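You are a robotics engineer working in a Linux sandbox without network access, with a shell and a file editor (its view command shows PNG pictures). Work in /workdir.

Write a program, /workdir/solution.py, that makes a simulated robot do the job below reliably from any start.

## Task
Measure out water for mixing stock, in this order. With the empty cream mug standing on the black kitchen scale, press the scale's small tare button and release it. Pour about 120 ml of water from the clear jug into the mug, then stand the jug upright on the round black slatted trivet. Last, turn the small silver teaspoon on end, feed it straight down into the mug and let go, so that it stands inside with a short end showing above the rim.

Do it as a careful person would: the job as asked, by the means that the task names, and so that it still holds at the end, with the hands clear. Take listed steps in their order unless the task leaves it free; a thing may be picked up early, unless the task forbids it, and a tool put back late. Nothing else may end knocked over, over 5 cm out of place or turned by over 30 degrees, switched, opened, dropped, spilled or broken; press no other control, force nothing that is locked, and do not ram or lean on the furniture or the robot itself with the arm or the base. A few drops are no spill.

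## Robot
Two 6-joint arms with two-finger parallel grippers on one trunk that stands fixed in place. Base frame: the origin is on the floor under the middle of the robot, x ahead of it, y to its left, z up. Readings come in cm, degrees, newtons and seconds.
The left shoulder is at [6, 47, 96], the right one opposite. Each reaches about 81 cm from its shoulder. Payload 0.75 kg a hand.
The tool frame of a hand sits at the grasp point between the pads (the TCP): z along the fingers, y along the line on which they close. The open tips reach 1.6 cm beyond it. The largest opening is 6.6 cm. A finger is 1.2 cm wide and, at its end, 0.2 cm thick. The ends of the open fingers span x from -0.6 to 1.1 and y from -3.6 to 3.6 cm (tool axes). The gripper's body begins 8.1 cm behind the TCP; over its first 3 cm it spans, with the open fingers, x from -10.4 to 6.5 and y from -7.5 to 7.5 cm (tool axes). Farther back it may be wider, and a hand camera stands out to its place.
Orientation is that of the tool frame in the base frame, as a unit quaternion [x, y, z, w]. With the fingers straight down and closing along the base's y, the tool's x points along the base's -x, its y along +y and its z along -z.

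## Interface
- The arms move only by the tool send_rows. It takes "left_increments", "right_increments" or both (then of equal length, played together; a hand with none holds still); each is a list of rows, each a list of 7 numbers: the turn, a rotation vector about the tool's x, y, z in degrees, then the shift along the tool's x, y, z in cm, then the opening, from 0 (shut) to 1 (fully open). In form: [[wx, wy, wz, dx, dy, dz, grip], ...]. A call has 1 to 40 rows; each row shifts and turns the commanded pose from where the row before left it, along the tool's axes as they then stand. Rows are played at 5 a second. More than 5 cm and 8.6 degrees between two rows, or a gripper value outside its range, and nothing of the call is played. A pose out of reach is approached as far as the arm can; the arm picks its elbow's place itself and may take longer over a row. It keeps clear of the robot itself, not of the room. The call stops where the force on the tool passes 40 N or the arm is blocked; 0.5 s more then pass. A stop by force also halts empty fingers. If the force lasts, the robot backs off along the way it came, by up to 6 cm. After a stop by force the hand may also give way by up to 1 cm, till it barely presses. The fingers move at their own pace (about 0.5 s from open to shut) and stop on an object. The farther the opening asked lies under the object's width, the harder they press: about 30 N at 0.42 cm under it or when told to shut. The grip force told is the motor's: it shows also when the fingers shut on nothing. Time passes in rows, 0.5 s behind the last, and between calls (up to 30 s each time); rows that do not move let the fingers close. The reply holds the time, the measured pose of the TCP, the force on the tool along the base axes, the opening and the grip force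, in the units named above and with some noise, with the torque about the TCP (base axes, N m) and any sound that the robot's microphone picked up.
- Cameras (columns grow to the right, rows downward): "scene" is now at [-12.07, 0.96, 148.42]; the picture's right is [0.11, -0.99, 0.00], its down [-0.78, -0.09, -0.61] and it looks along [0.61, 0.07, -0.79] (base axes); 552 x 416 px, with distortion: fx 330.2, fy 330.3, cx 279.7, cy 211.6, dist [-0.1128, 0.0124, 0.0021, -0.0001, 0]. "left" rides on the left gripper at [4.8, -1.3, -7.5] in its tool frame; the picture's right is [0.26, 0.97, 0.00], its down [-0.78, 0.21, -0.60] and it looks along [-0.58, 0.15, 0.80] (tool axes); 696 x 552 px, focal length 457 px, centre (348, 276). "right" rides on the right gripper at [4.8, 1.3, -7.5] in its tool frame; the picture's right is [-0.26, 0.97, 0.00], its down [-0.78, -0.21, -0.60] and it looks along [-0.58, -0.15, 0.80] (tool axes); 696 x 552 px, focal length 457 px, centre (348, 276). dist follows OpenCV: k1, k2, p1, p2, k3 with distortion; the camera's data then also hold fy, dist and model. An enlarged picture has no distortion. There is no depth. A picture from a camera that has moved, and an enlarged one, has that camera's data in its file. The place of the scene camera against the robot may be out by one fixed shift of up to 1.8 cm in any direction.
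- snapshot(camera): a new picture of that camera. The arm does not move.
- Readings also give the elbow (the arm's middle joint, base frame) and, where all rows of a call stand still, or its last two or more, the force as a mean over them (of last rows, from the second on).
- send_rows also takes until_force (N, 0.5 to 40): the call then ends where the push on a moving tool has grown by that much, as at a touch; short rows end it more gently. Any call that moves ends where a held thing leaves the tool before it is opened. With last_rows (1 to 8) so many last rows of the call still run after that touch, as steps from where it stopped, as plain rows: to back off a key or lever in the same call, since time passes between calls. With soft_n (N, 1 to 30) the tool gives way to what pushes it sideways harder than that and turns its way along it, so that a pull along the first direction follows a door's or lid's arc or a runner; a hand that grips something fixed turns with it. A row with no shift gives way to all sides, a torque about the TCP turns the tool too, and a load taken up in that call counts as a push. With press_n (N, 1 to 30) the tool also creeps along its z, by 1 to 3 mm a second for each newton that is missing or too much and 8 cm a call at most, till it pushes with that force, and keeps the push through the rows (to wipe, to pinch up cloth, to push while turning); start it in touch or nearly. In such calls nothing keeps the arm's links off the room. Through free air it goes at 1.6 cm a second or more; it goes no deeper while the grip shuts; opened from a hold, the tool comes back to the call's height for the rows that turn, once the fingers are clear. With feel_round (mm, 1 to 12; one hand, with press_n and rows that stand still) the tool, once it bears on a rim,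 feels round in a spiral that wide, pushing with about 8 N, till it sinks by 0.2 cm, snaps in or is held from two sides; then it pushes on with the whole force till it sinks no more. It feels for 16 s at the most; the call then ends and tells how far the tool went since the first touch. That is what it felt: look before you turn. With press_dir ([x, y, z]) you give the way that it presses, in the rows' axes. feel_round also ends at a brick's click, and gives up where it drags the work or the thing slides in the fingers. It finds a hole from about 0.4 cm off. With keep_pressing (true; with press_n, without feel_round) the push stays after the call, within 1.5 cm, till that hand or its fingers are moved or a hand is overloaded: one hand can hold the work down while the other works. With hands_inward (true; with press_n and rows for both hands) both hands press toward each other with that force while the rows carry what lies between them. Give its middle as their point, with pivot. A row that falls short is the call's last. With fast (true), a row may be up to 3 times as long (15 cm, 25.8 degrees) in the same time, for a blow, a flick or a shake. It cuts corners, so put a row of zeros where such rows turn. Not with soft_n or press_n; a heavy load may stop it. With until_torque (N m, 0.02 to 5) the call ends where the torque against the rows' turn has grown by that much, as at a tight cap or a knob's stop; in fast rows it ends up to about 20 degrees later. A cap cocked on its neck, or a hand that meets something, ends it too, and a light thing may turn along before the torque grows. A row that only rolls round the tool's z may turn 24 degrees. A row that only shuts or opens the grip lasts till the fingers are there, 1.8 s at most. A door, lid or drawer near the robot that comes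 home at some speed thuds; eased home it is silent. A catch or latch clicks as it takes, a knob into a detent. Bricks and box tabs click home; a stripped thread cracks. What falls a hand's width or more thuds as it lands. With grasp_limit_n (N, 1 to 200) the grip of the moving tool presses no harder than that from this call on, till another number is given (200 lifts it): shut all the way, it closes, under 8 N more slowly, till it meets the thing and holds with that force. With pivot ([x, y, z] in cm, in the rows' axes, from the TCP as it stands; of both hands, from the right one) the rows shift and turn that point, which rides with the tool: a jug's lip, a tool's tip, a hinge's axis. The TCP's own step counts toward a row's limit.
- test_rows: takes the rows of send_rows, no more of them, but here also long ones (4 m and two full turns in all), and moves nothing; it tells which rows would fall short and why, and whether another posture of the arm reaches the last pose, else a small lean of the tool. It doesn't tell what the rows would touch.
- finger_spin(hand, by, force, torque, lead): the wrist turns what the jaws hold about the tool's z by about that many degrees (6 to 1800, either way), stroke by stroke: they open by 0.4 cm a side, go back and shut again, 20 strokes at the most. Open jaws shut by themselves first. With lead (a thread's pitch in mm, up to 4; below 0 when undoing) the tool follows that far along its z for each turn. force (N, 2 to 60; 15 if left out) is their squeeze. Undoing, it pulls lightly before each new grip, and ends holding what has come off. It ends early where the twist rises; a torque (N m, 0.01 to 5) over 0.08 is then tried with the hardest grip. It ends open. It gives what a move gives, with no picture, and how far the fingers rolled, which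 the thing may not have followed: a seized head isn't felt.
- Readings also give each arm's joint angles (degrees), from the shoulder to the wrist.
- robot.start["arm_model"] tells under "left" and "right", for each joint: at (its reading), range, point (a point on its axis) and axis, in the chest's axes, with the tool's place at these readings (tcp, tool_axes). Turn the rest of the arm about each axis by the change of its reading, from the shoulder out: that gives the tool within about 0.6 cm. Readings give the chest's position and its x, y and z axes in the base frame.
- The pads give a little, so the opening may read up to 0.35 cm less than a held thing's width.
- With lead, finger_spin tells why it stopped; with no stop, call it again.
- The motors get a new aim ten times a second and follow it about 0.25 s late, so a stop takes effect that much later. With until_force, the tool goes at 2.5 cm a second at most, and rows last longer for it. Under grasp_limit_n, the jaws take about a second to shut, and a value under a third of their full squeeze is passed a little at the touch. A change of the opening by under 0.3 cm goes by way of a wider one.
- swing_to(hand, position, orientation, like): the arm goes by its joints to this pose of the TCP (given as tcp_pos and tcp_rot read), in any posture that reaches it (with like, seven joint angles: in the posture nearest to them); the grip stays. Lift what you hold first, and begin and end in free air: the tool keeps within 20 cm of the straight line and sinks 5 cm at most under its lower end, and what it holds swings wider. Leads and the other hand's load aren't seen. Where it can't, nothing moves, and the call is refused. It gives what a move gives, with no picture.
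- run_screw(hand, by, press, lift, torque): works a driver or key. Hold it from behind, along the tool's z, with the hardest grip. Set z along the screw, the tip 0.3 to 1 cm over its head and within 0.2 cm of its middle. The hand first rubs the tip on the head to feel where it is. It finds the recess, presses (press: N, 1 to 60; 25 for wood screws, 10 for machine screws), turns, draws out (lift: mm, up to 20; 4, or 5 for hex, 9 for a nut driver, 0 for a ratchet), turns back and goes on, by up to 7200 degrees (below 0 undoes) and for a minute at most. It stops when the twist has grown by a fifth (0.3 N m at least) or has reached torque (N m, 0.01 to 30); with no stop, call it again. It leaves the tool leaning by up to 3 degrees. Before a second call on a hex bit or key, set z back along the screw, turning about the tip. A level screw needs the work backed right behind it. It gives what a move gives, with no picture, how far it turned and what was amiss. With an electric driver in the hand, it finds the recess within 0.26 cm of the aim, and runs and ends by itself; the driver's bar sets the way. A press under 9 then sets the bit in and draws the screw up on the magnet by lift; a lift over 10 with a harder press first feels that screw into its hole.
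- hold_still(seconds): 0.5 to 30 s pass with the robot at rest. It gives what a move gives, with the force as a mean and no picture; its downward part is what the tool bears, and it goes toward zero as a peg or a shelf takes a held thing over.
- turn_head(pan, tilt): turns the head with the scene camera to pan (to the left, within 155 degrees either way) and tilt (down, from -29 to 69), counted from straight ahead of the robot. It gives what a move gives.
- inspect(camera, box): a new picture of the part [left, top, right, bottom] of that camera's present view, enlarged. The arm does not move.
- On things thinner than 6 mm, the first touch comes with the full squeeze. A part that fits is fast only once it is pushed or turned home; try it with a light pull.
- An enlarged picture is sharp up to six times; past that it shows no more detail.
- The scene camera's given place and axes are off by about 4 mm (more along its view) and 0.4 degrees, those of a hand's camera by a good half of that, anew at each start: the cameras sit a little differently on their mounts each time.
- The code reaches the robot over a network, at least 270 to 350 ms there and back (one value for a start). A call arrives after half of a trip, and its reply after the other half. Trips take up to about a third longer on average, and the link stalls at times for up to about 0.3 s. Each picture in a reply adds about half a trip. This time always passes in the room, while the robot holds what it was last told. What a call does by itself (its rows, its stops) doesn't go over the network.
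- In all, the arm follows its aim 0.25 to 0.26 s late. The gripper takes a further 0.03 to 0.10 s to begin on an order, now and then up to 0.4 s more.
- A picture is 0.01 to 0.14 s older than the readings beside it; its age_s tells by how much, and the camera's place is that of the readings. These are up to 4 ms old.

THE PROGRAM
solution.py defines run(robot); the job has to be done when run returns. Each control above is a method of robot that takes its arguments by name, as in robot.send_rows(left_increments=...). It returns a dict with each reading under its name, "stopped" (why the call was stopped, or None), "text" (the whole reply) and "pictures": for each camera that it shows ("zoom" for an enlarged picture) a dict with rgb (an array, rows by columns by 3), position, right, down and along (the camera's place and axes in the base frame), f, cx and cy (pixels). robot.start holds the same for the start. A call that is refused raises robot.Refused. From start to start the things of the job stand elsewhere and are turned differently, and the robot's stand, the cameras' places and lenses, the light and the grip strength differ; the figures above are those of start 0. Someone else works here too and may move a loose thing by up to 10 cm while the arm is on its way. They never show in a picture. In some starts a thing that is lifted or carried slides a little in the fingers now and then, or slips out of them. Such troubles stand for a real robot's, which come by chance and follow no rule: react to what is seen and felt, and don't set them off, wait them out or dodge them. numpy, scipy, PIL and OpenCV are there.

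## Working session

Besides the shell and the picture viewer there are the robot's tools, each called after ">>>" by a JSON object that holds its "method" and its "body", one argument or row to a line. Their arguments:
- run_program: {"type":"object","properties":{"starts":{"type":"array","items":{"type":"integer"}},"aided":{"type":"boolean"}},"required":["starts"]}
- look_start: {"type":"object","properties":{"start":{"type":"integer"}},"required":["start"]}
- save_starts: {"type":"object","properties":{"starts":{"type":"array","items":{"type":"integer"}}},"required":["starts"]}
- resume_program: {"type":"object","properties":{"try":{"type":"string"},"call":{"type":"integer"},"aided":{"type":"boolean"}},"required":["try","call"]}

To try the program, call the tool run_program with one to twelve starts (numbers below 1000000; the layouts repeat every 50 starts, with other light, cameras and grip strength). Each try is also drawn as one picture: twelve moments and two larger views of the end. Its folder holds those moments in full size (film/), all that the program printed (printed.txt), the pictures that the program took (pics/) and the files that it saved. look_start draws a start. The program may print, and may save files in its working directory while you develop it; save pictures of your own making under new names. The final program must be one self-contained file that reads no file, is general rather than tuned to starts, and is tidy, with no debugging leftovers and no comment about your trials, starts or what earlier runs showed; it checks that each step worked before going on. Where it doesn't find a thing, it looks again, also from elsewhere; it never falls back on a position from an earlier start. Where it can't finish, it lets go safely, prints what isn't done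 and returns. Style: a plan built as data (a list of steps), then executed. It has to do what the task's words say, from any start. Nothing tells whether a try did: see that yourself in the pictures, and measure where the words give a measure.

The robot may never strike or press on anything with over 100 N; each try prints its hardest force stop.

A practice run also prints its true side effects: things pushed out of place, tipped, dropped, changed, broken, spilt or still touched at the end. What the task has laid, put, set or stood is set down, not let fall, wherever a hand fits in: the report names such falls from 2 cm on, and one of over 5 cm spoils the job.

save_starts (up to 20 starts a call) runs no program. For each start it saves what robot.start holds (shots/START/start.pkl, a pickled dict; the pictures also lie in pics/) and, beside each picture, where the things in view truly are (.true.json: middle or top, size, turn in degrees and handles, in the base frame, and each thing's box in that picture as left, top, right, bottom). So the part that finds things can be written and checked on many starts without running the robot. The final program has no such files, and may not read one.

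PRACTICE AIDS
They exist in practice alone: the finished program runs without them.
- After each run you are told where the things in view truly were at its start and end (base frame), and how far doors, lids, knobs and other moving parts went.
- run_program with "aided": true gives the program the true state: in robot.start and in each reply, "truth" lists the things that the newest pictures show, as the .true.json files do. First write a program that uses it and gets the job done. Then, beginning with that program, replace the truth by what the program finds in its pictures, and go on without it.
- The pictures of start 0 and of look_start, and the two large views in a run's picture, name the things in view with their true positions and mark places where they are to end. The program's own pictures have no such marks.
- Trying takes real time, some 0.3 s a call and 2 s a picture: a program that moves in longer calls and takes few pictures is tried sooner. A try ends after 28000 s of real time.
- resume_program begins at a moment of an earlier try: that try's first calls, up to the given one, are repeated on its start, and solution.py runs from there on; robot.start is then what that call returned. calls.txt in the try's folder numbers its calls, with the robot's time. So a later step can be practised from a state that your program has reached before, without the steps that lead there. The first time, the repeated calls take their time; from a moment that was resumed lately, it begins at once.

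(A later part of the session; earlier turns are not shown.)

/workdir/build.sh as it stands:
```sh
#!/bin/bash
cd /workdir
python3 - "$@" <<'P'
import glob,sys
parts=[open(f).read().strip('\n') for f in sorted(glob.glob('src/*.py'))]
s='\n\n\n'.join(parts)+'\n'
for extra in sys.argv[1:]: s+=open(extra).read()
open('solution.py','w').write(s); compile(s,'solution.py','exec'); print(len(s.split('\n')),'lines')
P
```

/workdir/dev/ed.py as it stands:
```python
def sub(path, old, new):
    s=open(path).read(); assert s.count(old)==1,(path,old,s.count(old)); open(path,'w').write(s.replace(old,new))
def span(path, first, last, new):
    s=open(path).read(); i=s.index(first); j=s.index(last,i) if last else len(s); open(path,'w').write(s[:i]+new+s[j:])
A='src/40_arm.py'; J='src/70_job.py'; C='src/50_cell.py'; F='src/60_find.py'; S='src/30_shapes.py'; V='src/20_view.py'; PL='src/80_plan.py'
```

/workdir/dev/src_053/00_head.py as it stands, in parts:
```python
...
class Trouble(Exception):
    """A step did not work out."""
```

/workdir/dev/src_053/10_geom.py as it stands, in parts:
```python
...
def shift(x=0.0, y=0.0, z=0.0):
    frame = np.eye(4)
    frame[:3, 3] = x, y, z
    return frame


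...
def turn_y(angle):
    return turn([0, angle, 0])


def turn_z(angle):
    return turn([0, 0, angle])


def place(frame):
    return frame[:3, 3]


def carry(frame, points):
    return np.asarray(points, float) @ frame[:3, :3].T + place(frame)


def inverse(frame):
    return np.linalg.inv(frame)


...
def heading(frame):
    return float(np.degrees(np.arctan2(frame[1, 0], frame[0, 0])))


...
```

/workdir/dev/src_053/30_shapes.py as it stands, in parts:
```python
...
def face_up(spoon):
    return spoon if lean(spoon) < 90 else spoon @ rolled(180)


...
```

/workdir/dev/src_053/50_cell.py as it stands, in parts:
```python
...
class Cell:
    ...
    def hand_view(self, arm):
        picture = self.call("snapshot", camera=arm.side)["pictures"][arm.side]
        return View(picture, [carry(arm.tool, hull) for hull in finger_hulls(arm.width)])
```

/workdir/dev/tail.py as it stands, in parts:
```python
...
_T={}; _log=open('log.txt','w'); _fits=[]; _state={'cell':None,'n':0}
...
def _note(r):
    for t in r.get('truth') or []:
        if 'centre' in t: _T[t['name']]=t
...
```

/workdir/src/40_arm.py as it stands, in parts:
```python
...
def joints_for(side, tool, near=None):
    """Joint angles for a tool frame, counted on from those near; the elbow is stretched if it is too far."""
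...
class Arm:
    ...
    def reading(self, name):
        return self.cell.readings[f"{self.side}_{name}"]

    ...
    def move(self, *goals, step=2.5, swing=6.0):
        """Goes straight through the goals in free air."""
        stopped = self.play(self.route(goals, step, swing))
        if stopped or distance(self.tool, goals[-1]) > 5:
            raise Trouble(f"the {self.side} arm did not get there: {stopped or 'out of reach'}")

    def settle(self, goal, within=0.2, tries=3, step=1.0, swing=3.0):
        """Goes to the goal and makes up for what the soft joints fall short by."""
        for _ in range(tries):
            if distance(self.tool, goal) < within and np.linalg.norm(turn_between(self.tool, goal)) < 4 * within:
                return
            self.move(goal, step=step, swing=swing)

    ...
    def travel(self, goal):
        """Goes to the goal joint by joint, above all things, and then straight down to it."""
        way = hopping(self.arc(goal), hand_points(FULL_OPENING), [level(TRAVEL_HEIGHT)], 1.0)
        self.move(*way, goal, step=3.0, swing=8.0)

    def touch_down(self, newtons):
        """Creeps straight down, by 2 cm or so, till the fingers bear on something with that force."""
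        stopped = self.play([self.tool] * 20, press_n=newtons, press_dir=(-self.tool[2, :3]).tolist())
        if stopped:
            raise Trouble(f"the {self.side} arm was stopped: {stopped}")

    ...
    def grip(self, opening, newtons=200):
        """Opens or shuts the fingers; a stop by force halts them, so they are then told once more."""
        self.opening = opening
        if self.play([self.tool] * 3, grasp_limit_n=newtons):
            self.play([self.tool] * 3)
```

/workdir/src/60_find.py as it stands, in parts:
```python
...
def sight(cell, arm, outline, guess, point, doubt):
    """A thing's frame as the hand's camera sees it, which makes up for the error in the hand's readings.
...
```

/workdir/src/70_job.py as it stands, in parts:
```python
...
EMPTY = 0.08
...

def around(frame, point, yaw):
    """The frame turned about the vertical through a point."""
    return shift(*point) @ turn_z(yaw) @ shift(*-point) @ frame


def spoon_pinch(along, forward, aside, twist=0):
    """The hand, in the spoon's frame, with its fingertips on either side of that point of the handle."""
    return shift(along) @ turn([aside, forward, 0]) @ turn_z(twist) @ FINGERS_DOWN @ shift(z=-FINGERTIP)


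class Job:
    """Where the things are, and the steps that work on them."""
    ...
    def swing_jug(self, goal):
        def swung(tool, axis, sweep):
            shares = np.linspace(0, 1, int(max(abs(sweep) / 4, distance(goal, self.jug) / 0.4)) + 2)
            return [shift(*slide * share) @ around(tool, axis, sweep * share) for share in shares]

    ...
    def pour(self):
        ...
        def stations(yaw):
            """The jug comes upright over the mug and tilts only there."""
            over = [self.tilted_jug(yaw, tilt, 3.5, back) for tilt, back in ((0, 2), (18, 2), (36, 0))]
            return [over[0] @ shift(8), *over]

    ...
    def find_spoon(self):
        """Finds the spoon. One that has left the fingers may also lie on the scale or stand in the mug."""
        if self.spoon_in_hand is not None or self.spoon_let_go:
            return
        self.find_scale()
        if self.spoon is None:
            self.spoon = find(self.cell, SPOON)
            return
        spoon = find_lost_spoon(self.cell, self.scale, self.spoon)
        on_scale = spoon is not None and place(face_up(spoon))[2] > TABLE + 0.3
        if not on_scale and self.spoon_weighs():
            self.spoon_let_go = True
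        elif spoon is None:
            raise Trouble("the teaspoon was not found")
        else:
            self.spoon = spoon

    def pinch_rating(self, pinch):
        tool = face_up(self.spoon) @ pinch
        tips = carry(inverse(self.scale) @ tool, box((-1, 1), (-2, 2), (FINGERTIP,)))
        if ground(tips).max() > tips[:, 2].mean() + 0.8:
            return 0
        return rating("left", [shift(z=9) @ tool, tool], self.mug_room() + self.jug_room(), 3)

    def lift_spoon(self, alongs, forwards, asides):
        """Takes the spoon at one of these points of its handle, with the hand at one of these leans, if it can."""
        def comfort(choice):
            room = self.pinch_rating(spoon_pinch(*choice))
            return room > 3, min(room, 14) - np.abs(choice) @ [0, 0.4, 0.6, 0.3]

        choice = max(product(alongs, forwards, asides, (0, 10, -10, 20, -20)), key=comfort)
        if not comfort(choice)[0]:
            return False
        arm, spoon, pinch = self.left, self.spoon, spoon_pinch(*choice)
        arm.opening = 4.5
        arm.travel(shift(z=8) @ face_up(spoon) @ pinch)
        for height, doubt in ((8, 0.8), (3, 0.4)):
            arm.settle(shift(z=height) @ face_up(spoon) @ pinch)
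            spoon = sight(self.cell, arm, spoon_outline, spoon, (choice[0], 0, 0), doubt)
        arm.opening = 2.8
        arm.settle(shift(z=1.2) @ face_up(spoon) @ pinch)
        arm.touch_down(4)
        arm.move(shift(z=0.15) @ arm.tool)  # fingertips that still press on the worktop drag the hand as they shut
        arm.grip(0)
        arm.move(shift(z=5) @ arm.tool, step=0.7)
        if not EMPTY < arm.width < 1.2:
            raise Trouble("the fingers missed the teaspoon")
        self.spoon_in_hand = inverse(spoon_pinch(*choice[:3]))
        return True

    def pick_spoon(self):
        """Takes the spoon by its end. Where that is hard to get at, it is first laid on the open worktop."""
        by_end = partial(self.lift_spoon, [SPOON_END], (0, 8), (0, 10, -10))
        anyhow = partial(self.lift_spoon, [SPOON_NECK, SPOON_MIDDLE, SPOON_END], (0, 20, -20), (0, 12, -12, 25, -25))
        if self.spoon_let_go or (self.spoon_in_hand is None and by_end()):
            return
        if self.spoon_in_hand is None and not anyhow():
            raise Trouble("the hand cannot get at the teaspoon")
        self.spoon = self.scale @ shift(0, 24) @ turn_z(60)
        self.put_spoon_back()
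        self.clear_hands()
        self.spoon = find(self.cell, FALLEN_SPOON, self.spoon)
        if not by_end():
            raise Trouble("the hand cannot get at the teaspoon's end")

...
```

>>> {"method": "run_program", "body": {
  "starts": [220,150,224,226,227,229,233,244,254,264,271,296],
  "aided": true
}}

```text
start 220: the program ran to its end; ended at 77 s after 41 calls; force stops 1, the hardest at 50 N; side effects: none; picture: runs/058_start220/film.png
truly, at the start (base frame, cm): kitchen scale tare button middle [30.4, 10.0, 86.9], slid to -0.0 (shut 0.0, open 0.2); water jug middle [38.1, -14.1, 92.2], turned -74.0 degrees; mug middle [40.8, 13.7, 91.5], turned -90.0 degrees; trivet middle [59.3, -13.0, 85.9], turned 178.0 degrees; teaspoon middle [28.5, 43.6, 85.7], turned 45.0 degrees; kitchen scale middle [39.0, 15.5, 85.9], turned -90.0 degrees; sponge middle [64.0, -55.0, 92.6]
truly, at the end (base frame, cm): kitchen scale tare button middle [30.4, 10.0, 86.9], slid to -0.0 (shut 0.0, open 0.2); water jug middle [38.1, -14.1, 92.2], turned -74.0 degrees; mug middle [40.8, 13.7, 91.5], turned -90.0 degrees; trivet middle [59.3, -13.0, 85.9], turned 178.0 degrees; teaspoon middle [29.1, 42.6, 85.7], turned 29.0 degrees; heat knob middle [53.0, 45.8, 88.2], turned to -0.0 degrees (shut 0.0, open -250.0); kitchen scale middle [39.0, 15.5, 85.9], turned -90.0 degrees; packet drawer middle [47.6, 14.5, 73.7], slid to 0.0 (shut 0.0, open 33.0); sponge middle [64.0, -55.0, 92.6]; utensil drawer middle [47.6, 75.5, 73.7], slid to 0.0 (shut 0.0, open 33.0); hot plate middle [68.6, 45.8, 88.7], turned -90.0 degrees
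truly, parts that move: kitchen scale tare button slides from 0 (shut) to 2 (open) mm: -0 at the start, -0 to -0 on the way, -0 at the end; heat knob turns from 0 (shut) to -250 (open) degrees: -0 at the start, -0 to -0 on the way, -0 at the end; packet drawer slides from 0 (shut) to 330 (open) mm: 0 at the start, 0 to 0 on the way, 0 at the end; utensil drawer slides from 0 (shut) to 330 (open) mm: 0 at the start, 0 to 0 on the way, 0 at the end
R limit -5.1 4 3.0 F 11.3 dz -0.10 w 0.85 0.85 
R plain -5.1 4 3.0 F 11.1 dz 0.10 w 0.48 0.48 
R limit -4.4 4 3.0 F 10.6 dz -0.08 w 0.78 0.78 
R ease -4.4 4 3.0 F 10.4 dz 0.02 w 0.15 0.15 
plain the hand's camera does not show the thing where it was

start 150: the program ran to its end; ended at 206 s after 123 calls; force stops 2, the hardest at 49 N; side effects: none; picture: runs/058_start150/film.png
truly, at the start (base frame, cm): kitchen scale tare button middle [25.4, 4.9, 86.9], slid to -0.0 (shut 0.0, open 0.2); water jug middle [24.8, -20.2, 92.2], turned 99.0 degrees; mug middle [35.8, 8.6, 91.5], turned -90.0 degrees; trivet middle [52.1, -15.5, 85.9], turned 69.0 degrees; teaspoon middle [27.6, 39.0, 85.7], turned -70.0 degrees; mug top [35.8, 10.4, 87.5], turned -90.0 degrees; kitchen scale middle [34.0, 10.4, 85.9], turned -90.0 degrees; sponge middle [59.0, -60.0, 92.6]
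truly, at the end (base frame, cm): kitchen scale tare button middle [25.4, 4.9, 86.9], slid to -0.0 (shut 0.0, open 0.2); water jug middle [24.8, -20.2, 92.2], turned 99.0 degrees; mug middle [35.8, 8.6, 91.5], turned -90.0 degrees; trivet middle [52.1, -15.5, 85.9], turned 69.0 degrees; teaspoon middle [29.9, 39.7, 85.7], turned -74.0 degrees; heat knob middle [48.0, 40.8, 88.2], turned to -0.0 degrees (shut 0.0, open -250.0); utensil drawer middle [42.6, 70.5, 73.7], slid to 0.0 (shut 0.0, open 33.0); kitchen scale middle [34.0, 10.4, 85.9], turned -90.0 degrees; hot plate middle [63.6, 40.8, 88.7], turned -90.0 degrees; cooking pot middle [65.0, 40.0, 97.3], turned -105.0 degrees; sponge middle [59.0, -60.0, 92.6]; packet drawer middle [42.6, 9.5, 73.7], slid to 0.0 (shut 0.0, open 33.0); shrimp middle [69.3, 43.5, 93.4], turned -87.0 degrees; sausage slice middle [70.6, 45.6, 93.8], turned -43.0 degrees
truly, parts that move: kitchen scale tare button slides from 0 (shut) to 2 (open) mm: -0 at the start, -0 to -0 on the way, -0 at the end; heat knob turns from 0 (shut) to -250 (open) degrees: -0 at the start, -0 to -0 on the way, -0 at the end; utensil drawer slides from 0 (shut) to 330 (open) mm: 0 at the start, 0 to 0 on the way, 0 at the end; packet drawer slides from 0 (shut) to 330 (open) mm: 0 at the start, 0 to 0 on the way, 0 at the end
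R ease -4.4 4 3.0 F 5.5 dz -0.03 w 0.81 0.81 
R plain -4.4 4 3.0 F 12.9 dz -0.11 w 0.81 0.81 
R plain -5.1 4 3.0 F 14.1 dz -0.13 w 0.84 0.84 
R limit -5.1 4 3.0 F 17.4 dz -0.13 w 0.87 0.84 the force on the tool passed its limit at 49 
R limit -4.4 4 3.0 F 11.8 dz -0.11 w 0.81 0.81 
R ease -5.1 4 3.0 F 15.6 dz -0.11 w 0.84 0.84 
R plain -5.1 -4 -3.0 F 9.8 dz -0.01 w 0.84 0.84 
R ease -5.1 -4 -3.0 F 14.6 dz -0.03 w 0.84 0.84 
R ease -4.4 -4 -3.0 F 12.9 dz -0.01 w 0.78 0.78 
R plain -4.4 -4 -3.0 F 12.6 dz -0.02 w 0.81 0.81 
R limit -4.4 -4 -3.0 F 11.5 dz -0.03 w 0.78 0.78 
R limit -5.1 -4 -3.0 F 13.2 dz -0.03 w 0.81 0.81

start 224: the program ran to its end; ended at 198 s after 113 calls; force stops 0; side effects: none; picture: runs/058_start224/film.png
truly, at the start (base frame, cm): kitchen scale tare button middle [30.4, 2.5, 86.9], slid to -0.0 (shut 0.0, open 0.2); water jug middle [32.3, -17.2, 92.2], turned 180.0 degrees; mug middle [40.8, 6.2, 91.5], turned -90.0 degrees; trivet middle [60.3, -12.9, 85.9], turned -170.0 degrees; teaspoon middle [35.0, 35.9, 85.7], turned 64.0 degrees; kitchen scale middle [39.0, 8.0, 85.9], turned -90.0 degrees; heat knob middle [53.0, 40.8, 88.2], turned to -0.0 degrees (shut 0.0, open -250.0)
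truly, at the end (base frame, cm): kitchen scale tare button middle [30.4, 2.5, 86.9], slid to -0.0 (shut 0.0, open 0.2); water jug middle [32.3, -17.2, 92.2], turned 180.0 degrees; mug middle [40.8, 6.2, 91.5], turned -90.0 degrees; trivet middle [60.3, -12.9, 85.9], turned -170.0 degrees; teaspoon middle [34.8, 36.0, 85.7], turned 55.0 degrees; heat knob middle [53.0, 40.8, 88.2], turned to -0.0 degrees (shut 0.0, open -250.0); kitchen scale middle [39.0, 8.0, 85.9], turned -90.0 degrees; packet drawer middle [47.6, 9.5, 73.7], slid to 0.0 (shut 0.0, open 33.0); hot plate middle [68.6, 40.8, 88.7], turned -90.0 degrees; cooking pot middle [70.0, 40.0, 97.3], turned -105.0 degrees; utensil drawer middle [47.6, 70.5, 73.7], slid to 0.0 (shut 0.0, open 33.0); shrimp middle [74.3, 43.5, 93.4], turned -87.0 degrees
truly, parts that move: kitchen scale tare button slides from 0 (shut) to 2 (open) mm: -0 at the start, -0 to -0 on the way, -0 at the end; heat knob turns from 0 (shut) to -250 (open) degrees: -0 at the start, -0 to -0 on the way, -0 at the end; packet drawer slides from 0 (shut) to 330 (open) mm: 0 at the start, 0 to 0 on the way, 0 at the end; utensil drawer slides from 0 (shut) to 330 (open) mm: 0 at the start, 0 to 0 on the way, 0 at the end
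R plain -4.4 4 -3.0 F 11.8 dz -0.12 w 0.8 0.8 
R ease -5.1 4 -3.0 F 11.5 dz 0.00 w 0.82 0.82 
R limit -4.4 4 -3.0 F 8.8 dz -0.05 w 0.82 0.82 
R limit -5.1 4 -3.0 F 8.2 dz -0.07 w 0.85 0.85 
R plain -5.1 4 -3.0 F 9.6 dz -0.09 w 0.82 0.82 
R ease -4.4 4 -3.0 F 9.3 dz 0.00 w 0.75 0.75 
R limit -5.1 -4 -3.0 F 5.9 dz -0.03 w 0.84 0.84 
R ease -4.4 -4 -3.0 F 7.0 dz 0.00 w 0.76 0.76 
R ease -5.1 -4 -3.0 F 5.7 dz 0.01 w 0.82 0.82 
R plain -4.4 -4 -3.0 F 7.8 dz -0.02 w 0.76 0.76 
R plain -5.1 -4 -3.0 F 9.0 dz -0.04 w 0.82 0.82 
R limit -4.4 -4 -3.0 F 6.9 dz -0.03 w 0.81 0.81

start 226: the program ran to its end; ended at 10 s after 5 calls; force stops 0; side effects: none; picture: runs/058_start226/film.png
truly, at the start (base frame, cm): kitchen scale tare button middle [35.4, 1.9, 86.9], slid to -0.0 (shut 0.0, open 0.2); water jug middle [38.9, -24.0, 92.2], turned -43.0 degrees; mug middle [45.8, 5.6, 91.5], turned -90.0 degrees; trivet middle [66.9, -8.2, 85.9], turned 173.0 degrees; teaspoon middle [47.7, 35.5, 85.7], turned 98.0 degrees; kitchen scale middle [44.0, 7.4, 85.9], turned -90.0 degrees
truly, at the end (base frame, cm): kitchen scale tare button middle [35.4, 1.9, 86.9], slid to -0.0 (shut 0.0, open 0.2); water jug middle [38.9, -24.0, 92.2], turned -43.0 degrees; mug middle [45.8, 5.6, 91.5], turned -90.0 degrees; trivet middle [66.9, -8.2, 85.9], turned 173.0 degrees; teaspoon middle [55.4, 34.5, 85.7], turned 104.0 degrees; heat knob middle [58.0, 40.8, 88.2], turned to -0.0 degrees (shut 0.0, open -250.0); kitchen scale middle [44.0, 7.4, 85.9], turned -90.0 degrees; packet drawer middle [52.6, 9.5, 73.7], slid to 0.0 (shut 0.0, open 33.0); hot plate middle [73.6, 40.8, 88.7], turned -90.0 degrees; cooking pot middle [75.0, 40.0, 97.3], turned -105.0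 degrees; sausage slice middle [80.6, 45.6, 93.8], turned -43.0 degrees; red onion wedge middle [85.8, 25.7, 86.0], turned 148.0 degrees; tomato half middle [85.6, 21.6, 86.1]; green pepper middle [91.1, 24.7, 87.6], turned 62.0 degrees; utensil drawer middle [52.6, 70.5, 73.7], slid to 0.0 (shut 0.0, open 33.0)
truly, parts that move: kitchen scale tare button slides from 0 (shut) to 2 (open) mm: -0 at the start, -0 to -0 on the way, -0 at the end; heat knob turns from 0 (shut) to -250 (open) degrees: -0 at the start, -0 to -0 on the way, -0 at the end; packet drawer slides from 0 (shut) to 330 (open) mm: 0 at the start, 0 to 0 on the way, 0 at the end; utensil drawer slides from 0 (shut) to 330 (open) mm: 0 at the start, 0 to 0 on the way, 0 at the end
ease the hand's camera does not show the thing where it was

start 227: the program ran to its end; ended at 213 s after 124 calls; force stops 0; side effects: none; picture: runs/058_start227/film.png
truly, at the start (base frame, cm): kitchen scale tare button middle [30.4, 5.1, 86.9], slid to -0.0 (shut 0.0, open 0.2); water jug middle [33.5, -10.7, 92.2], turned 178.0 degrees; mug middle [40.8, 8.8, 91.5], turned -90.0 degrees; trivet middle [56.3, -14.7, 85.9], turned 172.0 degrees; teaspoon middle [32.0, 44.2, 85.7], turned 151.0 degrees; kitchen scale middle [39.0, 10.6, 85.9], turned -90.0 degrees; sponge middle [64.0, -55.0, 92.6]
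truly, at the end (base frame, cm): kitchen scale tare button middle [30.4, 5.1, 86.9], slid to -0.0 (shut 0.0, open 0.2); water jug middle [33.5, -10.7, 92.2], turned 178.0 degrees; mug middle [40.8, 8.8, 91.5], turned -90.0 degrees; trivet middle [56.3, -14.7, 85.9], turned 172.0 degrees; teaspoon middle [30.7, 41.9, 85.7], turned 154.0 degrees; heat knob middle [53.0, 45.8, 88.2], turned to -0.0 degrees (shut 0.0, open -250.0); kitchen scale middle [39.0, 10.6, 85.9], turned -90.0 degrees; packet drawer middle [47.6, 14.5, 73.7], slid to 0.0 (shut 0.0, open 33.0); hot plate middle [68.6, 45.8, 88.7], turned -90.0 degrees; cooking pot middle [70.0, 45.0, 97.3], turned -105.0 degrees; utensil drawer middle [47.6, 75.5, 73.7], slid to 0.0 (shut 0.0, open 33.0); shrimp middle [74.3, 48.5, 93.4], turned -87.0 degrees; sponge middle [64.0, -55.0, 92.6]; sausage slice middle [75.6, 50.6, 93.8], turned -43.0 degrees
truly, parts that move: kitchen scale tare button slides from 0 (shut) to 2 (open) mm: -0 at the start, -0 to -0 on the way, -0 at the end; heat knob turns from 0 (shut) to -250 (open) degrees: -0 at the start, -0 to -0 on the way, -0 at the end; packet drawer slides from 0 (shut) to 330 (open) mm: 0 at the start, 0 to 0 on the way, 0 at the end; utensil drawer slides from 0 (shut) to 330 (open) mm: 0 at the start, 0 to 0 on the way, 0 at the end
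R limit -5.1 4 3.0 F 11.6 dz -0.12 w 0.2 0.17 
R plain -4.4 4 3.0 F 12.0 dz -0.04 w 0.78 0.78 
R plain -5.1 4 3.0 F 11.4 dz -0.07 w 0.83 0.83 
R ease -4.4 4 3.0 F 9.6 dz -0.01 w 0.77 0.77 
R ease -5.1 4 3.0 F 8.5 dz 0.05 w 0.75 0.75 
R limit -4.4 4 3.0 F 13.3 dz -0.10 w 0.75 0.75 
R limit -4.4 -4 -3.0 F 12.5 dz -0.06 w 0.72 0.72 
R plain -5.1 -4 -3.0 F 9.2 dz -0.06 w 0.72 0.72 
R limit -5.1 -4 -3.0 F 9.3 dz -0.04 w 0.75 0.75 
R ease -5.1 -4 -3.0 F 9.3 dz -0.03 w 0.72 0.72 
R ease -4.4 -4 -3.0 F 8.8 dz 0.00 w 0.72 0.72 
R plain -4.4 -4 -3.0 F 16.6 dz -0.02 w 0.78 0.78

start 229: the program ran to its end; ended at 211 s after 121 calls; force stops 0; side effects: none; picture: runs/058_start229/film.png
truly, at the start (base frame, cm): kitchen scale tare button middle [25.4, -3.3, 86.9], slid to -0.0 (shut 0.0, open 0.2); water jug middle [26.6, -19.1, 92.2], turned -106.0 degrees; mug middle [35.8, 0.4, 91.5], turned -90.0 degrees; trivet middle [51.5, -28.3, 85.9], turned 177.0 degrees; teaspoon middle [28.4, 20.4, 85.7], turned 106.0 degrees; mug top [35.8, 2.2, 87.5], turned -90.0 degrees; kitchen scale middle [34.0, 2.2, 85.9], turned -90.0 degrees; heat knob middle [48.0, 35.8, 88.2], turned to -0.0 degrees (shut 0.0, open -250.0)
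truly, at the end (base frame, cm): kitchen scale tare button middle [25.4, -3.3, 86.9], slid to -0.0 (shut 0.0, open 0.2); water jug middle [26.6, -19.1, 92.2], turned -106.0 degrees; mug middle [35.8, 0.4, 91.5], turned -90.0 degrees; trivet middle [51.5, -28.3, 85.9], turned 177.0 degrees; teaspoon middle [29.3, 20.6, 85.7], turned 111.0 degrees; kitchen scale middle [34.0, 2.2, 85.9], turned -90.0 degrees; packet drawer middle [42.6, 4.5, 73.7], slid to 0.0 (shut 0.0, open 33.0); hot plate middle [63.6, 35.8, 88.7], turned -90.0 degrees; cooking pot middle [65.0, 35.0, 97.3], turned -105.0 degrees; shrimp middle [69.3, 38.5, 93.4], turned -87.0 degrees; tomato half middle [75.6, 16.6, 86.1]; red onion wedge middle [75.8, 20.8, 86.0], turned 148.0 degrees
truly, parts that move: kitchen scale tare button slides from 0 (shut) to 2 (open) mm: -0 at the start, -0 to -0 on the way, -0 at the end; heat knob turns from 0 (shut) to -250 (open) degrees: -0 at the start, -0 to -0 on the way, -0 at the end; packet drawer slides from 0 (shut) to 330 (open) mm: 0 at the start, 0 to 0 on the way, 0 at the end
R plain -5.1 4 3.0 F 9.6 dz -0.04 w 0.81 0.81 
R limit -5.1 4 3.0 F 11.3 dz -0.04 w 0.84 0.84 
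R ease -5.1 4 3.0 F 10.8 dz -0.05 w 0.81 0.81 
R plain -4.4 4 3.0 F 11.6 dz -0.04 w 0.76 0.76 
R limit -4.4 4 3.0 F 11.9 dz -0.05 w 0.78 0.76 
R ease -4.4 4 3.0 F 8.8 dz -0.04 w 0.81 0.81 
R ease -5.1 -4 3.0 F 13.1 dz -0.06 w 0.81 0.81 
R plain -5.1 -4 3.0 F 13.9 dz -0.09 w 0.81 0.81 
R ease -4.4 -4 3.0 F 12.2 dz -0.07 w 0.78 0.78 
R plain -4.4 -4 3.0 F 7.9 dz 0.00 w 0.76 0.76 
R limit -4.4 -4 3.0 F 8.8 dz -0.11 w 0.73 0.73 
R limit -5.1 -4 3.0 F 9.4 dz -0.15 w 0.19 0.19

start 233: the program ran to its end; ended at 204 s after 121 calls; force stops 0; side effects: none; picture: runs/058_start233/film.png
truly, at the start (base frame, cm): kitchen scale tare button middle [21.8, -3.5, 86.9], slid to -0.0 (shut 0.0, open 0.2); water jug middle [29.5, -15.6, 92.2], turned 1.0 degrees; mug middle [32.2, 0.2, 91.5], turned -90.0 degrees; trivet middle [52.3, -18.5, 85.9], turned 99.0 degrees; teaspoon middle [35.3, 29.9, 85.7], turned 61.0 degrees; mug top [32.2, 2.0, 87.5], turned -90.0 degrees; kitchen scale middle [30.4, 2.0, 85.9], turned -90.0 degrees
truly, at the end (base frame, cm): kitchen scale tare button middle [21.8, -3.5, 86.9], slid to -0.0 (shut 0.0, open 0.2); water jug middle [29.5, -15.6, 92.2], turned 1.0 degrees; mug middle [32.2, 0.2, 91.5], turned -90.0 degrees; trivet middle [52.3, -18.5, 85.9], turned 99.0 degrees; teaspoon middle [33.4, 31.1, 85.7], turned 55.0 degrees; mug top [32.2, 2.0, 87.5], turned -90.0 degrees; heat knob middle [48.0, 40.8, 88.2], turned to -0.0 degrees (shut 0.0, open -250.0); packet drawer middle [42.6, 9.5, 73.7], slid to 0.0 (shut 0.0, open 33.0); kitchen scale middle [30.4, 2.0, 85.9], turned -90.0 degrees; hot plate middle [63.6, 40.8, 88.7], turned -90.0 degrees; cooking pot middle [65.0, 40.0, 97.3], turned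 -105.0 degrees; shrimp middle [69.3, 43.4, 93.4], turned -87.0 degrees; sausage slice middle [70.6, 45.6, 93.8], turned -43.0 degrees
truly, parts that move: kitchen scale tare button slides from 0 (shut) to 2 (open) mm: -0 at the start, -0 to -0 on the way, -0 at the end; heat knob turns from 0 (shut) to -250 (open) degrees: -0 at the start, -0 to -0 on the way, -0 at the end; packet drawer slides from 0 (shut) to 330 (open) mm: 0 at the start, 0 to 0 on the way, 0 at the end
R limit -5.1 4 3.0 F 9.3 dz -0.05 w 0.86 0.86 
R ease -4.4 4 3.0 F 10.2 dz -0.02 w 0.79 0.79 
R limit -4.4 4 3.0 F 10.8 dz -0.04 w 0.81 0.81 
R ease -5.1 4 3.0 F 9.9 dz 0.02 w 0.81 0.81 
R plain -4.4 4 3.0 F 9.5 dz -0.05 w 0.79 0.79 
R plain -5.1 4 3.0 F 10.2 dz -0.04 w 0.81 0.81 
R limit -4.4 -4 3.0 F 12.6 dz -0.06 w 0.79 0.79 
R limit -5.1 -4 3.0 F 9.5 dz -0.04 w 0.79 0.79 
R plain -4.4 -4 3.0 F 6.8 dz -0.04 w 0.77 0.77 
R ease -5.1 -4 3.0 F 11.5 dz -0.09 w 0.79 0.79 
R plain -5.1 -4 3.0 F 12.4 dz -0.10 w 0.79 0.79 
R ease -4.4 -4 3.0 F 8.9 dz -0.07 w 0.79 0.79

start 244: the program ran to its end; ended at 215 s after 120 calls; force stops 0; side effects: none; picture: runs/058_start244/film.png
truly, at the start (base frame, cm): kitchen scale tare button middle [25.4, 7.5, 86.9], slid to -0.0 (shut 0.0, open 0.2); water jug middle [27.1, -8.7, 92.2], turned 144.0 degrees; mug middle [35.8, 11.2, 91.5], turned -90.0 degrees; trivet middle [55.5, -16.8, 85.9], turned 143.0 degrees; teaspoon middle [33.5, 40.0, 85.7], turned 121.0 degrees; kitchen scale middle [34.0, 13.0, 85.9], turned -90.0 degrees; sponge middle [59.0, -55.0, 92.6]; heat knob middle [48.0, 45.8, 88.2], turned to -0.0 degrees (shut 0.0, open -250.0)
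truly, at the end (base frame, cm): kitchen scale tare button middle [25.4, 7.5, 86.9], slid to -0.0 (shut 0.0, open 0.2); water jug middle [27.1, -8.7, 92.2], turned 144.0 degrees; mug middle [35.8, 11.2, 91.5], turned -90.0 degrees; trivet middle [55.5, -16.8, 85.9], turned 143.0 degrees; teaspoon middle [33.7, 40.1, 85.7], turned 116.0 degrees; kitchen scale middle [34.0, 13.0, 85.9], turned -90.0 degrees; packet drawer middle [42.6, 14.5, 73.7], slid to 0.0 (shut 0.0, open 33.0); hot plate middle [63.6, 45.8, 88.7], turned -90.0 degrees; cooking pot middle [65.0, 45.0, 97.3], turned -105.0 degrees; shrimp middle [69.3, 48.5, 93.4], turned -87.0 degrees; sponge middle [59.0, -55.0, 92.6]; sausage slice middle [70.6, 50.6, 93.8], turned -43.0 degrees; red onion wedge middle [75.8, 30.8, 86.0], turned 148.0 degrees; utensil drawer middle [42.6, 75.5, 73.7], slid to 0.0 (shut 0.0, open 33.0); tomato half middle [75.6, 26.6, 86.1]
truly, parts that move: kitchen scale tare button slides from 0 (shut) to 2 (open) mm: -0 at the start, -0 to -0 on the way, -0 at the end; heat knob turns from 0 (shut) to -250 (open) degrees: -0 at the start, -0 to -0 on the way, -0 at the end; packet drawer slides from 0 (shut) to 330 (open) mm: 0 at the start, 0 to 0 on the way, 0 at the end; utensil drawer slides from 0 (shut) to 330 (open) mm: 0 at the start, 0 to 0 on the way, 0 at the end
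R ease -4.4 4 3.0 F 9.2 dz 0.01 w 0.74 0.74 
R ease -5.1 4 3.0 F 9.3 dz 0.00 w 0.8 0.8 
R limit -5.1 4 3.0 F 10.5 dz -0.03 w 0.83 0.83 
R limit -4.4 4 3.0 F 8.9 dz -0.06 w 0.77 0.77 
R plain -5.1 4 3.0 F 9.0 dz -0.04 w 0.83 0.83 
R plain -4.4 4 3.0 F 11.0 dz -0.04 w 0.77 0.77 
R plain -4.4 -4 -3.0 F 14.2 dz -0.09 w 0.74 0.74 
R limit -4.4 -4 -3.0 F 11.5 dz -0.10 w 0.83 0.83 
R plain -5.1 -4 -3.0 F 13.7 dz -0.04 w 0.8 0.8 
R ease -5.1 -4 -3.0 F 14.2 dz -0.06 w 0.8 0.8 
R limit -5.1 -4 -3.0 F 9.9 dz -0.04 w 0.83 0.83 
R ease -4.4 -4 -3.0 F 14.0 dz -0.01 w 0.74 0.74

start 254: the program ran to its end; ended at 235 s after 122 calls; force stops 3, the hardest at 40 N; side effects: none; picture: runs/058_start254/film.png
truly, at the start (base frame, cm): kitchen scale tare button middle [35.4, -3.0, 86.9], slid to -0.0 (shut 0.0, open 0.2); water jug middle [40.9, -20.9, 92.2], turned 125.0 degrees; mug middle [45.8, 0.7, 91.5], turned -90.0 degrees; trivet middle [64.4, -24.9, 85.9], turned 173.0 degrees; teaspoon middle [31.5, 27.3, 85.7], turned 77.0 degrees; kitchen scale middle [44.0, 2.5, 85.9], turned -90.0 degrees
truly, at the end (base frame, cm): kitchen scale tare button middle [35.4, -3.0, 86.9], slid to -0.0 (shut 0.0, open 0.2); water jug middle [40.9, -20.9, 92.2], turned 125.0 degrees; mug middle [45.8, 0.7, 91.5], turned -90.0 degrees; trivet middle [64.4, -24.9, 85.9], turned 173.0 degrees; teaspoon middle [31.2, 27.2, 85.7], turned 75.0 degrees; kitchen scale middle [44.0, 2.5, 85.9], turned -90.0 degrees; heat knob middle [58.0, 35.8, 88.2], turned to -0.0 degrees (shut 0.0, open -250.0); packet drawer middle [52.6, 4.5, 73.7], slid to 0.0 (shut 0.0, open 33.0)
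truly, parts that move: kitchen scale tare button slides from 0 (shut) to 2 (open) mm: -0 at the start, -0 to -0 on the way, -0 at the end; heat knob turns from 0 (shut) to -250 (open) degrees: -0 at the start, -0 to -0 on the way, -0 at the end; packet drawer slides from 0 (shut) to 330 (open) mm: 0 at the start, 0 to 0 on the way, 0 at the end
R limit -4.4 4 -3.0 F 10.0 dz -0.08 w 0.76 0.76 
R ease -5.1 4 -3.0 F 11.5 dz -0.01 w 0.79 0.79 
R limit -5.1 4 -3.0 F 8.6 dz -0.08 w 0.83 0.83 
R ease -4.4 4 -3.0 F 11.2 dz -0.01 w 0.76 0.76 
R plain -5.1 4 -3.0 F 10.3 dz -0.06 w 0.83 0.83 
R plain -4.4 4 -3.0 F 10.5 dz -0.05 w 0.79 0.79 
R ease -4.4 -4 3.0 F 17.1 dz -0.01 w 0.76 0.76 
R ease -5.1 -4 3.0 F 8.3 dz 0.01 w 1.55 1.55 
R plain -4.4 -4 3.0 F 11.0 dz -0.01 w 2.48 2.48 
R plain -5.1 -4 3.0 F 9.2 dz 0.00 w 1.98 1.98 
R limit -5.1 -4 3.0 F 13.8 dz 0.01 w 2.34 2.23 
R limit -4.4 -4 3.0 F 14.3 dz 0.01 w 2.66 2.59

start 264: the program ran to its end; ended at 217 s after 124 calls; force stops 0; side effects: none; picture: runs/058_start264/film.png
truly, at the start (base frame, cm): kitchen scale tare button middle [30.4, 1.5, 86.9], slid to -0.0 (shut 0.0, open 0.2); water jug middle [38.2, -22.0, 92.2], turned 106.0 degrees; mug middle [40.8, 5.2, 91.5], turned -90.0 degrees; trivet middle [62.5, -0.4, 85.9], turned -101.0 degrees; teaspoon middle [29.0, 38.6, 85.7], turned 156.0 degrees; kitchen scale middle [39.0, 7.0, 85.9], turned -90.0 degrees; heat knob middle [53.0, 35.8, 88.2], turned to -0.0 degrees (shut 0.0, open -250.0); sponge middle [64.0, -65.0, 92.6]
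truly, at the end (base frame, cm): kitchen scale tare button middle [30.4, 1.5, 86.9], slid to -0.0 (shut 0.0, open 0.2); water jug middle [38.2, -22.0, 92.2], turned 106.0 degrees; mug middle [40.8, 5.2, 91.5], turned -90.0 degrees; trivet middle [62.5, -0.4, 85.9], turned -101.0 degrees; teaspoon middle [29.7, 39.8, 85.7], turned 153.0 degrees; heat knob middle [53.0, 35.8, 88.2], turned to -0.0 degrees (shut 0.0, open -250.0); kitchen scale middle [39.0, 7.0, 85.9], turned -90.0 degrees; utensil drawer middle [47.6, 65.5, 73.7], slid to 0.0 (shut 0.0, open 33.0); hot plate middle [68.6, 35.8, 88.7], turned -90.0 degrees; cooking pot middle [70.0, 35.0, 97.3], turned -105.0 degrees; packet drawer middle [47.6, 4.5, 73.7], slid to 0.0 (shut 0.0, open 33.0); shrimp middle [74.3, 38.5, 93.4], turned -87.0 degrees; sausage slice middle [75.6, 40.6, 93.8], turned -43.0 degrees; sponge middle [64.0, -65.0, 92.6]
truly, parts that move: kitchen scale tare button slides from 0 (shut) to 2 (open) mm: -0 at the start, -0 to -0 on the way, -0 at the end; heat knob turns from 0 (shut) to -250 (open) degrees: -0 at the start, -0 to -0 on the way, -0 at the end; utensil drawer slides from 0 (shut) to 330 (open) mm: 0 at the start, 0 to 0 on the way, 0 at the end; packet drawer slides from 0 (shut) to 330 (open) mm: 0 at the start, 0 to 0 on the way, 0 at the end
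R plain -5.1 4 -3.0 F 10.8 dz -0.04 w 0.85 0.85 
R ease -4.4 4 -3.0 F 12.5 dz -0.06 w 0.82 0.82 
R plain -4.4 4 -3.0 F 13.7 dz -0.03 w 0.82 0.82 
R limit -4.4 4 -3.0 F 11.0 dz -0.02 w 0.82 0.82 
R ease -5.1 4 -3.0 F 7.9 dz -0.01 w 0.85 0.85 
R limit -5.1 4 -3.0 F 10.1 dz -0.02 w 0.85 0.85 
R limit -5.1 -4 3.0 F 16.9 dz -0.01 w 0.88 0.88 
R ease -5.1 -4 3.0 F 12.5 dz -0.02 w 0.8 0.8 
R plain -5.1 -4 3.0 F 12.8 dz -0.06 w 0.8 0.8 
R ease -4.4 -4 3.0 F 14.4 dz -0.02 w 0.8 0.8 
R limit -4.4 -4 3.0 F 16.5 dz -0.06 w 0.82 0.82 
R plain -4.4 -4 3.0 F 14.6 dz -0.02 w 0.8 0.8

start 271: the program ran to its end; ended at 219 s after 130 calls; force stops 0; side effects: none; picture: runs/058_start271/film.png
truly, at the start (base frame, cm): kitchen scale tare button middle [35.4, -1.8, 86.9], slid to -0.0 (shut 0.0, open 0.2); water jug middle [43.2, -24.4, 92.2], turned -119.0 degrees; mug middle [45.8, 1.9, 91.5], turned -90.0 degrees; trivet middle [65.7, -25.3, 85.9], turned -107.0 degrees; teaspoon middle [42.7, 20.6, 85.7], turned 127.0 degrees; kitchen scale middle [44.0, 3.7, 85.9], turned -90.0 degrees
truly, at the end (base frame, cm): kitchen scale tare button middle [35.4, -1.8, 86.9], slid to -0.0 (shut 0.0, open 0.2); water jug middle [43.2, -24.4, 92.2], turned -119.0 degrees; mug middle [45.8, 1.9, 91.5], turned -90.0 degrees; trivet middle [65.7, -25.3, 85.9], turned -107.0 degrees; teaspoon middle [43.3, 21.6, 85.7], turned 124.0 degrees; kitchen scale middle [44.0, 3.7, 85.9], turned -90.0 degrees; packet drawer middle [52.6, 4.5, 73.7], slid to 0.0 (shut 0.0, open 33.0); heat knob middle [58.0, 35.8, 88.2], turned to -0.0 degrees (shut 0.0, open -250.0); hot plate middle [73.6, 35.8, 88.7], turned -90.0 degrees; cooking pot middle [75.0, 35.0, 97.3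], turned -105.0 degrees; shrimp middle [79.3, 38.5, 93.4], turned -87.0 degrees; tomato half middle [85.6, 16.6, 86.1]; red onion wedge middle [85.8, 20.8, 86.0], turned 148.0 degrees; fork middle [82.5, -1.3, 86.1], turned -82.0 degrees
truly, parts that move: kitchen scale tare button slides from 0 (shut) to 2 (open) mm: -0 at the start, -0 to -0 on the way, -0 at the end; heat knob turns from 0 (shut) to -250 (open) degrees: -0 at the start, -0 to -0 on the way, -0 at the end; packet drawer slides from 0 (shut) to 330 (open) mm: 0 at the start, 0 to 0 on the way, 0 at the end
R limit -4.4 4 3.0 F 9.1 dz -0.10 w 0.84 0.84 
R plain -5.1 4 3.0 F 8.6 dz -0.06 w 0.8 0.8 
R ease -5.1 4 3.0 F 9.5 dz -0.06 w 0.8 0.8 
R plain -4.4 4 3.0 F 7.6 dz -0.04 w 0.74 0.74 
R ease -4.4 4 3.0 F 7.7 dz 0.02 w 0.72 0.72 
R limit -5.1 4 3.0 F 10.4 dz -0.04 w 0.84 0.84 
R ease -5.1 -4 -3.0 F 8.1 dz -0.02 w 0.84 0.84 
R plain -5.1 -4 -3.0 F 9.4 dz -0.08 w 0.84 0.84 
R limit -4.4 -4 -3.0 F 8.0 dz -0.06 w 0.82 0.82 
R plain -4.4 -4 -3.0 F 7.1 dz -0.05 w 0.78 0.78 
R ease -4.4 -4 -3.0 F 10.9 dz -0.07 w 0.78 0.78 
R limit -5.1 -4 -3.0 F 7.6 dz -0.06 w 0.82 0.82

start 296: the program ran to its end; ended at 126 s after 71 calls; force stops 2, the hardest at 40 N; side effects: none; picture: runs/058_start296/film.png
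truly, at the start (base frame, cm): kitchen scale tare button middle [30.4, 5.7, 86.9], slid to -0.0 (shut 0.0, open 0.2); water jug middle [31.7, -10.9, 92.2], turned -32.0 degrees; mug middle [40.8, 9.4, 91.5], turned -90.0 degrees; trivet middle [57.0, -19.6, 85.9], turned -137.0 degrees; teaspoon middle [35.2, 43.3, 85.7], turned -57.0 degrees; kitchen scale middle [39.0, 11.2, 85.9], turned -90.0 degrees; heat knob middle [53.0, 40.8, 88.2], turned to -0.0 degrees (shut 0.0, open -250.0); sponge middle [64.0, -60.0, 92.6]
truly, at the end (base frame, cm): kitchen scale tare button middle [30.4, 5.7, 86.9], slid to -0.0 (shut 0.0, open 0.2); water jug middle [31.7, -10.9, 92.2], turned -32.0 degrees; mug middle [40.8, 9.4, 91.5], turned -90.0 degrees; trivet middle [57.0, -19.6, 85.9], turned -137.0 degrees; teaspoon middle [36.9, 44.5, 85.7], turned -42.0 degrees; heat knob middle [53.0, 40.8, 88.2], turned to -0.0 degrees (shut 0.0, open -250.0); utensil drawer middle [47.6, 70.5, 73.7], slid to 0.0 (shut 0.0, open 33.0); kitchen scale middle [39.0, 11.2, 85.9], turned -90.0 degrees; hot plate middle [68.6, 40.8, 88.7], turned -90.0 degrees; cooking pot middle [70.0, 40.0, 97.3], turned -105.0 degrees; shrimp middle [74.3, 43.5, 93.4], turned -87.0 degrees; sausage slice middle [75.6, 45.6, 93.8], turned -43.0 degrees; sponge middle [64.0, -60.0, 92.6]; packet drawer middle [47.6, 9.5, 73.7], slid to 0.0 (shut 0.0, open 33.0); cooking spoon middle [38.0, 90.0, 86.2], turned -90.0 degrees
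truly, parts that move: kitchen scale tare button slides from 0 (shut) to 2 (open) mm: -0 at the start, -0 to -0 on the way, -0 at the end; heat knob turns from 0 (shut) to -250 (open) degrees: -0 at the start, -0 to -0 on the way, -0 at the end; utensil drawer slides from 0 (shut) to 330 (open) mm: 0 at the start, 0 to 0 on the way, 0 at the end; packet drawer slides from 0 (shut) to 330 (open) mm: 0 at the start, 0 to 0 on the way, 0 at the end
R plain -4.4 4 -3.0 F 17.6 dz 0.01 w 0.8 0.8 the force on the tool passed its limit at 40 
R limit -4.4 4 -3.0 F 16.7 dz -0.09 w 0.84 0.84 
R ease -4.4 4 -3.0 F 17.3 dz -0.07 w 0.8 0.8 
R plain -5.1 4 -3.0 F 13.8 dz -0.08 w 0.84 0.84 
R ease -5.1 4 -3.0 F 17.7 dz -0.06 w 0.84 0.84 
R limit -5.1 4 -3.0 F 17.7 dz -0.08 w 0.86 0.86 the force on the tool passed its limit at 40 
R plain -4.4 -4 3.0 F 11.7 dz -0.02 w 0.76 0.76 
ease the hand's camera does not show the thing where it was
```

```bash
cd /workdir && python3 - <<'E'
exec(open('dev/ed.py').read())
sub(J,'''def around(frame, point, yaw):
    """The frame turned about the vertical through a point."""
    return shift(*point) @ turn_z(yaw) @ shift(*-point) @ frame''','''def around(frame, point, rotation):
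    """The frame after a rotation, given in base axes, about a point."""
    return shift(*point) @ rotation @ shift(*-point) @ frame''')
sub(J,"around(tool, axis, sweep * share)","around(tool, axis, turn_z(sweep * share))")
span(J,'''        arm.opening = 2.8
''',"    def pick_spoon",'''        self.spoon = spoon
        for tilt in (0, 9):  # the tilt raises a fingertip that has caught on the worktop's front edge
            tilted = around(face_up(spoon), carry(face_up(spoon), [choice[0], 0, 0]), turn_y(tilt))
            if self.shut_on_worktop(tilted @ pinch):
                break
        arm.move(shift(z=5) @ arm.tool, step=0.7)
        if not EMPTY < arm.width < 1.2:
            raise Trouble("the fingers missed the teaspoon")
        self.spoon_in_hand = inverse(tilted @ spoon_pinch(*choice[:3])) @ face_up(spoon)
        return True

    def shut_on_worktop(self, tool):
        """Sets the fingertips down and shuts them; tells whether they came together."""
        arm = self.left
        if arm.opening == 0:
            arm.grip(2.8)
        arm.opening = 2.8
        arm.settle(shift(z=1.2) @ tool)
        arm.touch_down(4)
        if arm.reading("ft_force")[2] > 12:  # fingertips that press hard drag the hand as they shut
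            arm.move(shift(z=0.15) @ arm.tool)
        arm.grip(0)
        return arm.width < 1.2

''')
sub(J,"        self.spoon = spoon\n        for tilt","        for tilt")
E
cat > dev/exp6.py <<'E'

KEEP=False
def run(robot):
    _note(robot.start); j=Job(robot); _state['cell']=j.cell; arm=j.left
    true=lambda:shift(*_T['teaspoon']['centre'][:2],85)@turn_z(_T['teaspoon']['yaw'])
    spoon=true(); edge=place(spoon)[0]-5*np.cos(np.radians(heading(spoon)))-_T['kitchen scale']['centre'][0]<-12
    rng=np.random.default_rng(int(abs(place(spoon)[1]*10))); first=True; n=0
    for block in range(8):
        aside,forward=(4,-4)[block%2],float(rng.choice([-3,3]))
        for k in rng.permutation(2):
            along=(-5.1,-4.5)[k]; n+=1; twist=0 if edge else (-15,15)[n%2]*(1 if joints_for('left',spoon@spoon_pinch(0,0,0,15))[5]**2<joints_for('left',spoon@spoon_pinch(0,0,0,-15))[5]**2 else -1) if n==1 else -twist
            pinch=spoon_pinch(along,forward,aside,twist)
            try:
                arm.opening=4.5
                if first:
                    arm.travel(shift(z=8)@spoon@pinch); j.cell.hand_view(arm); spoon=true(); arm.settle(shift(z=8)@spoon@pinch)
                    spoon=sight(j.cell,arm,spoon_outline,spoon,(along,0,0),0.8); first=False
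                arm.settle(shift(z=3)@spoon@pinch,tries=2); seen=sight(j.cell,arm,spoon_outline,spoon,(along,0,0),0.7)
                pt=carry(seen,[along,0,0]); spoon=shift(*pt)@turn_z(heading(seen))@shift(-along)
                if _T['teaspoon'].get('tilt',0)>30: print('flipped'); return
                ws=[]
                for tilt in (0,9):
                    ok=j.shut_on_worktop(around(spoon,pt,turn_y(tilt))@pinch); ws.append(arm.width)
                    if ok: break
                print('R',along,aside,forward,twist,'w',*ws)
                arm.grip(3.0); arm.move(shift(z=1)@arm.tool); spoon=around(spoon,pt,turn_z(twist))
            except Trouble as t: print(t); return
E
./build.sh dev/tail.py dev/exp6.py
```

```text
1478 lines
```

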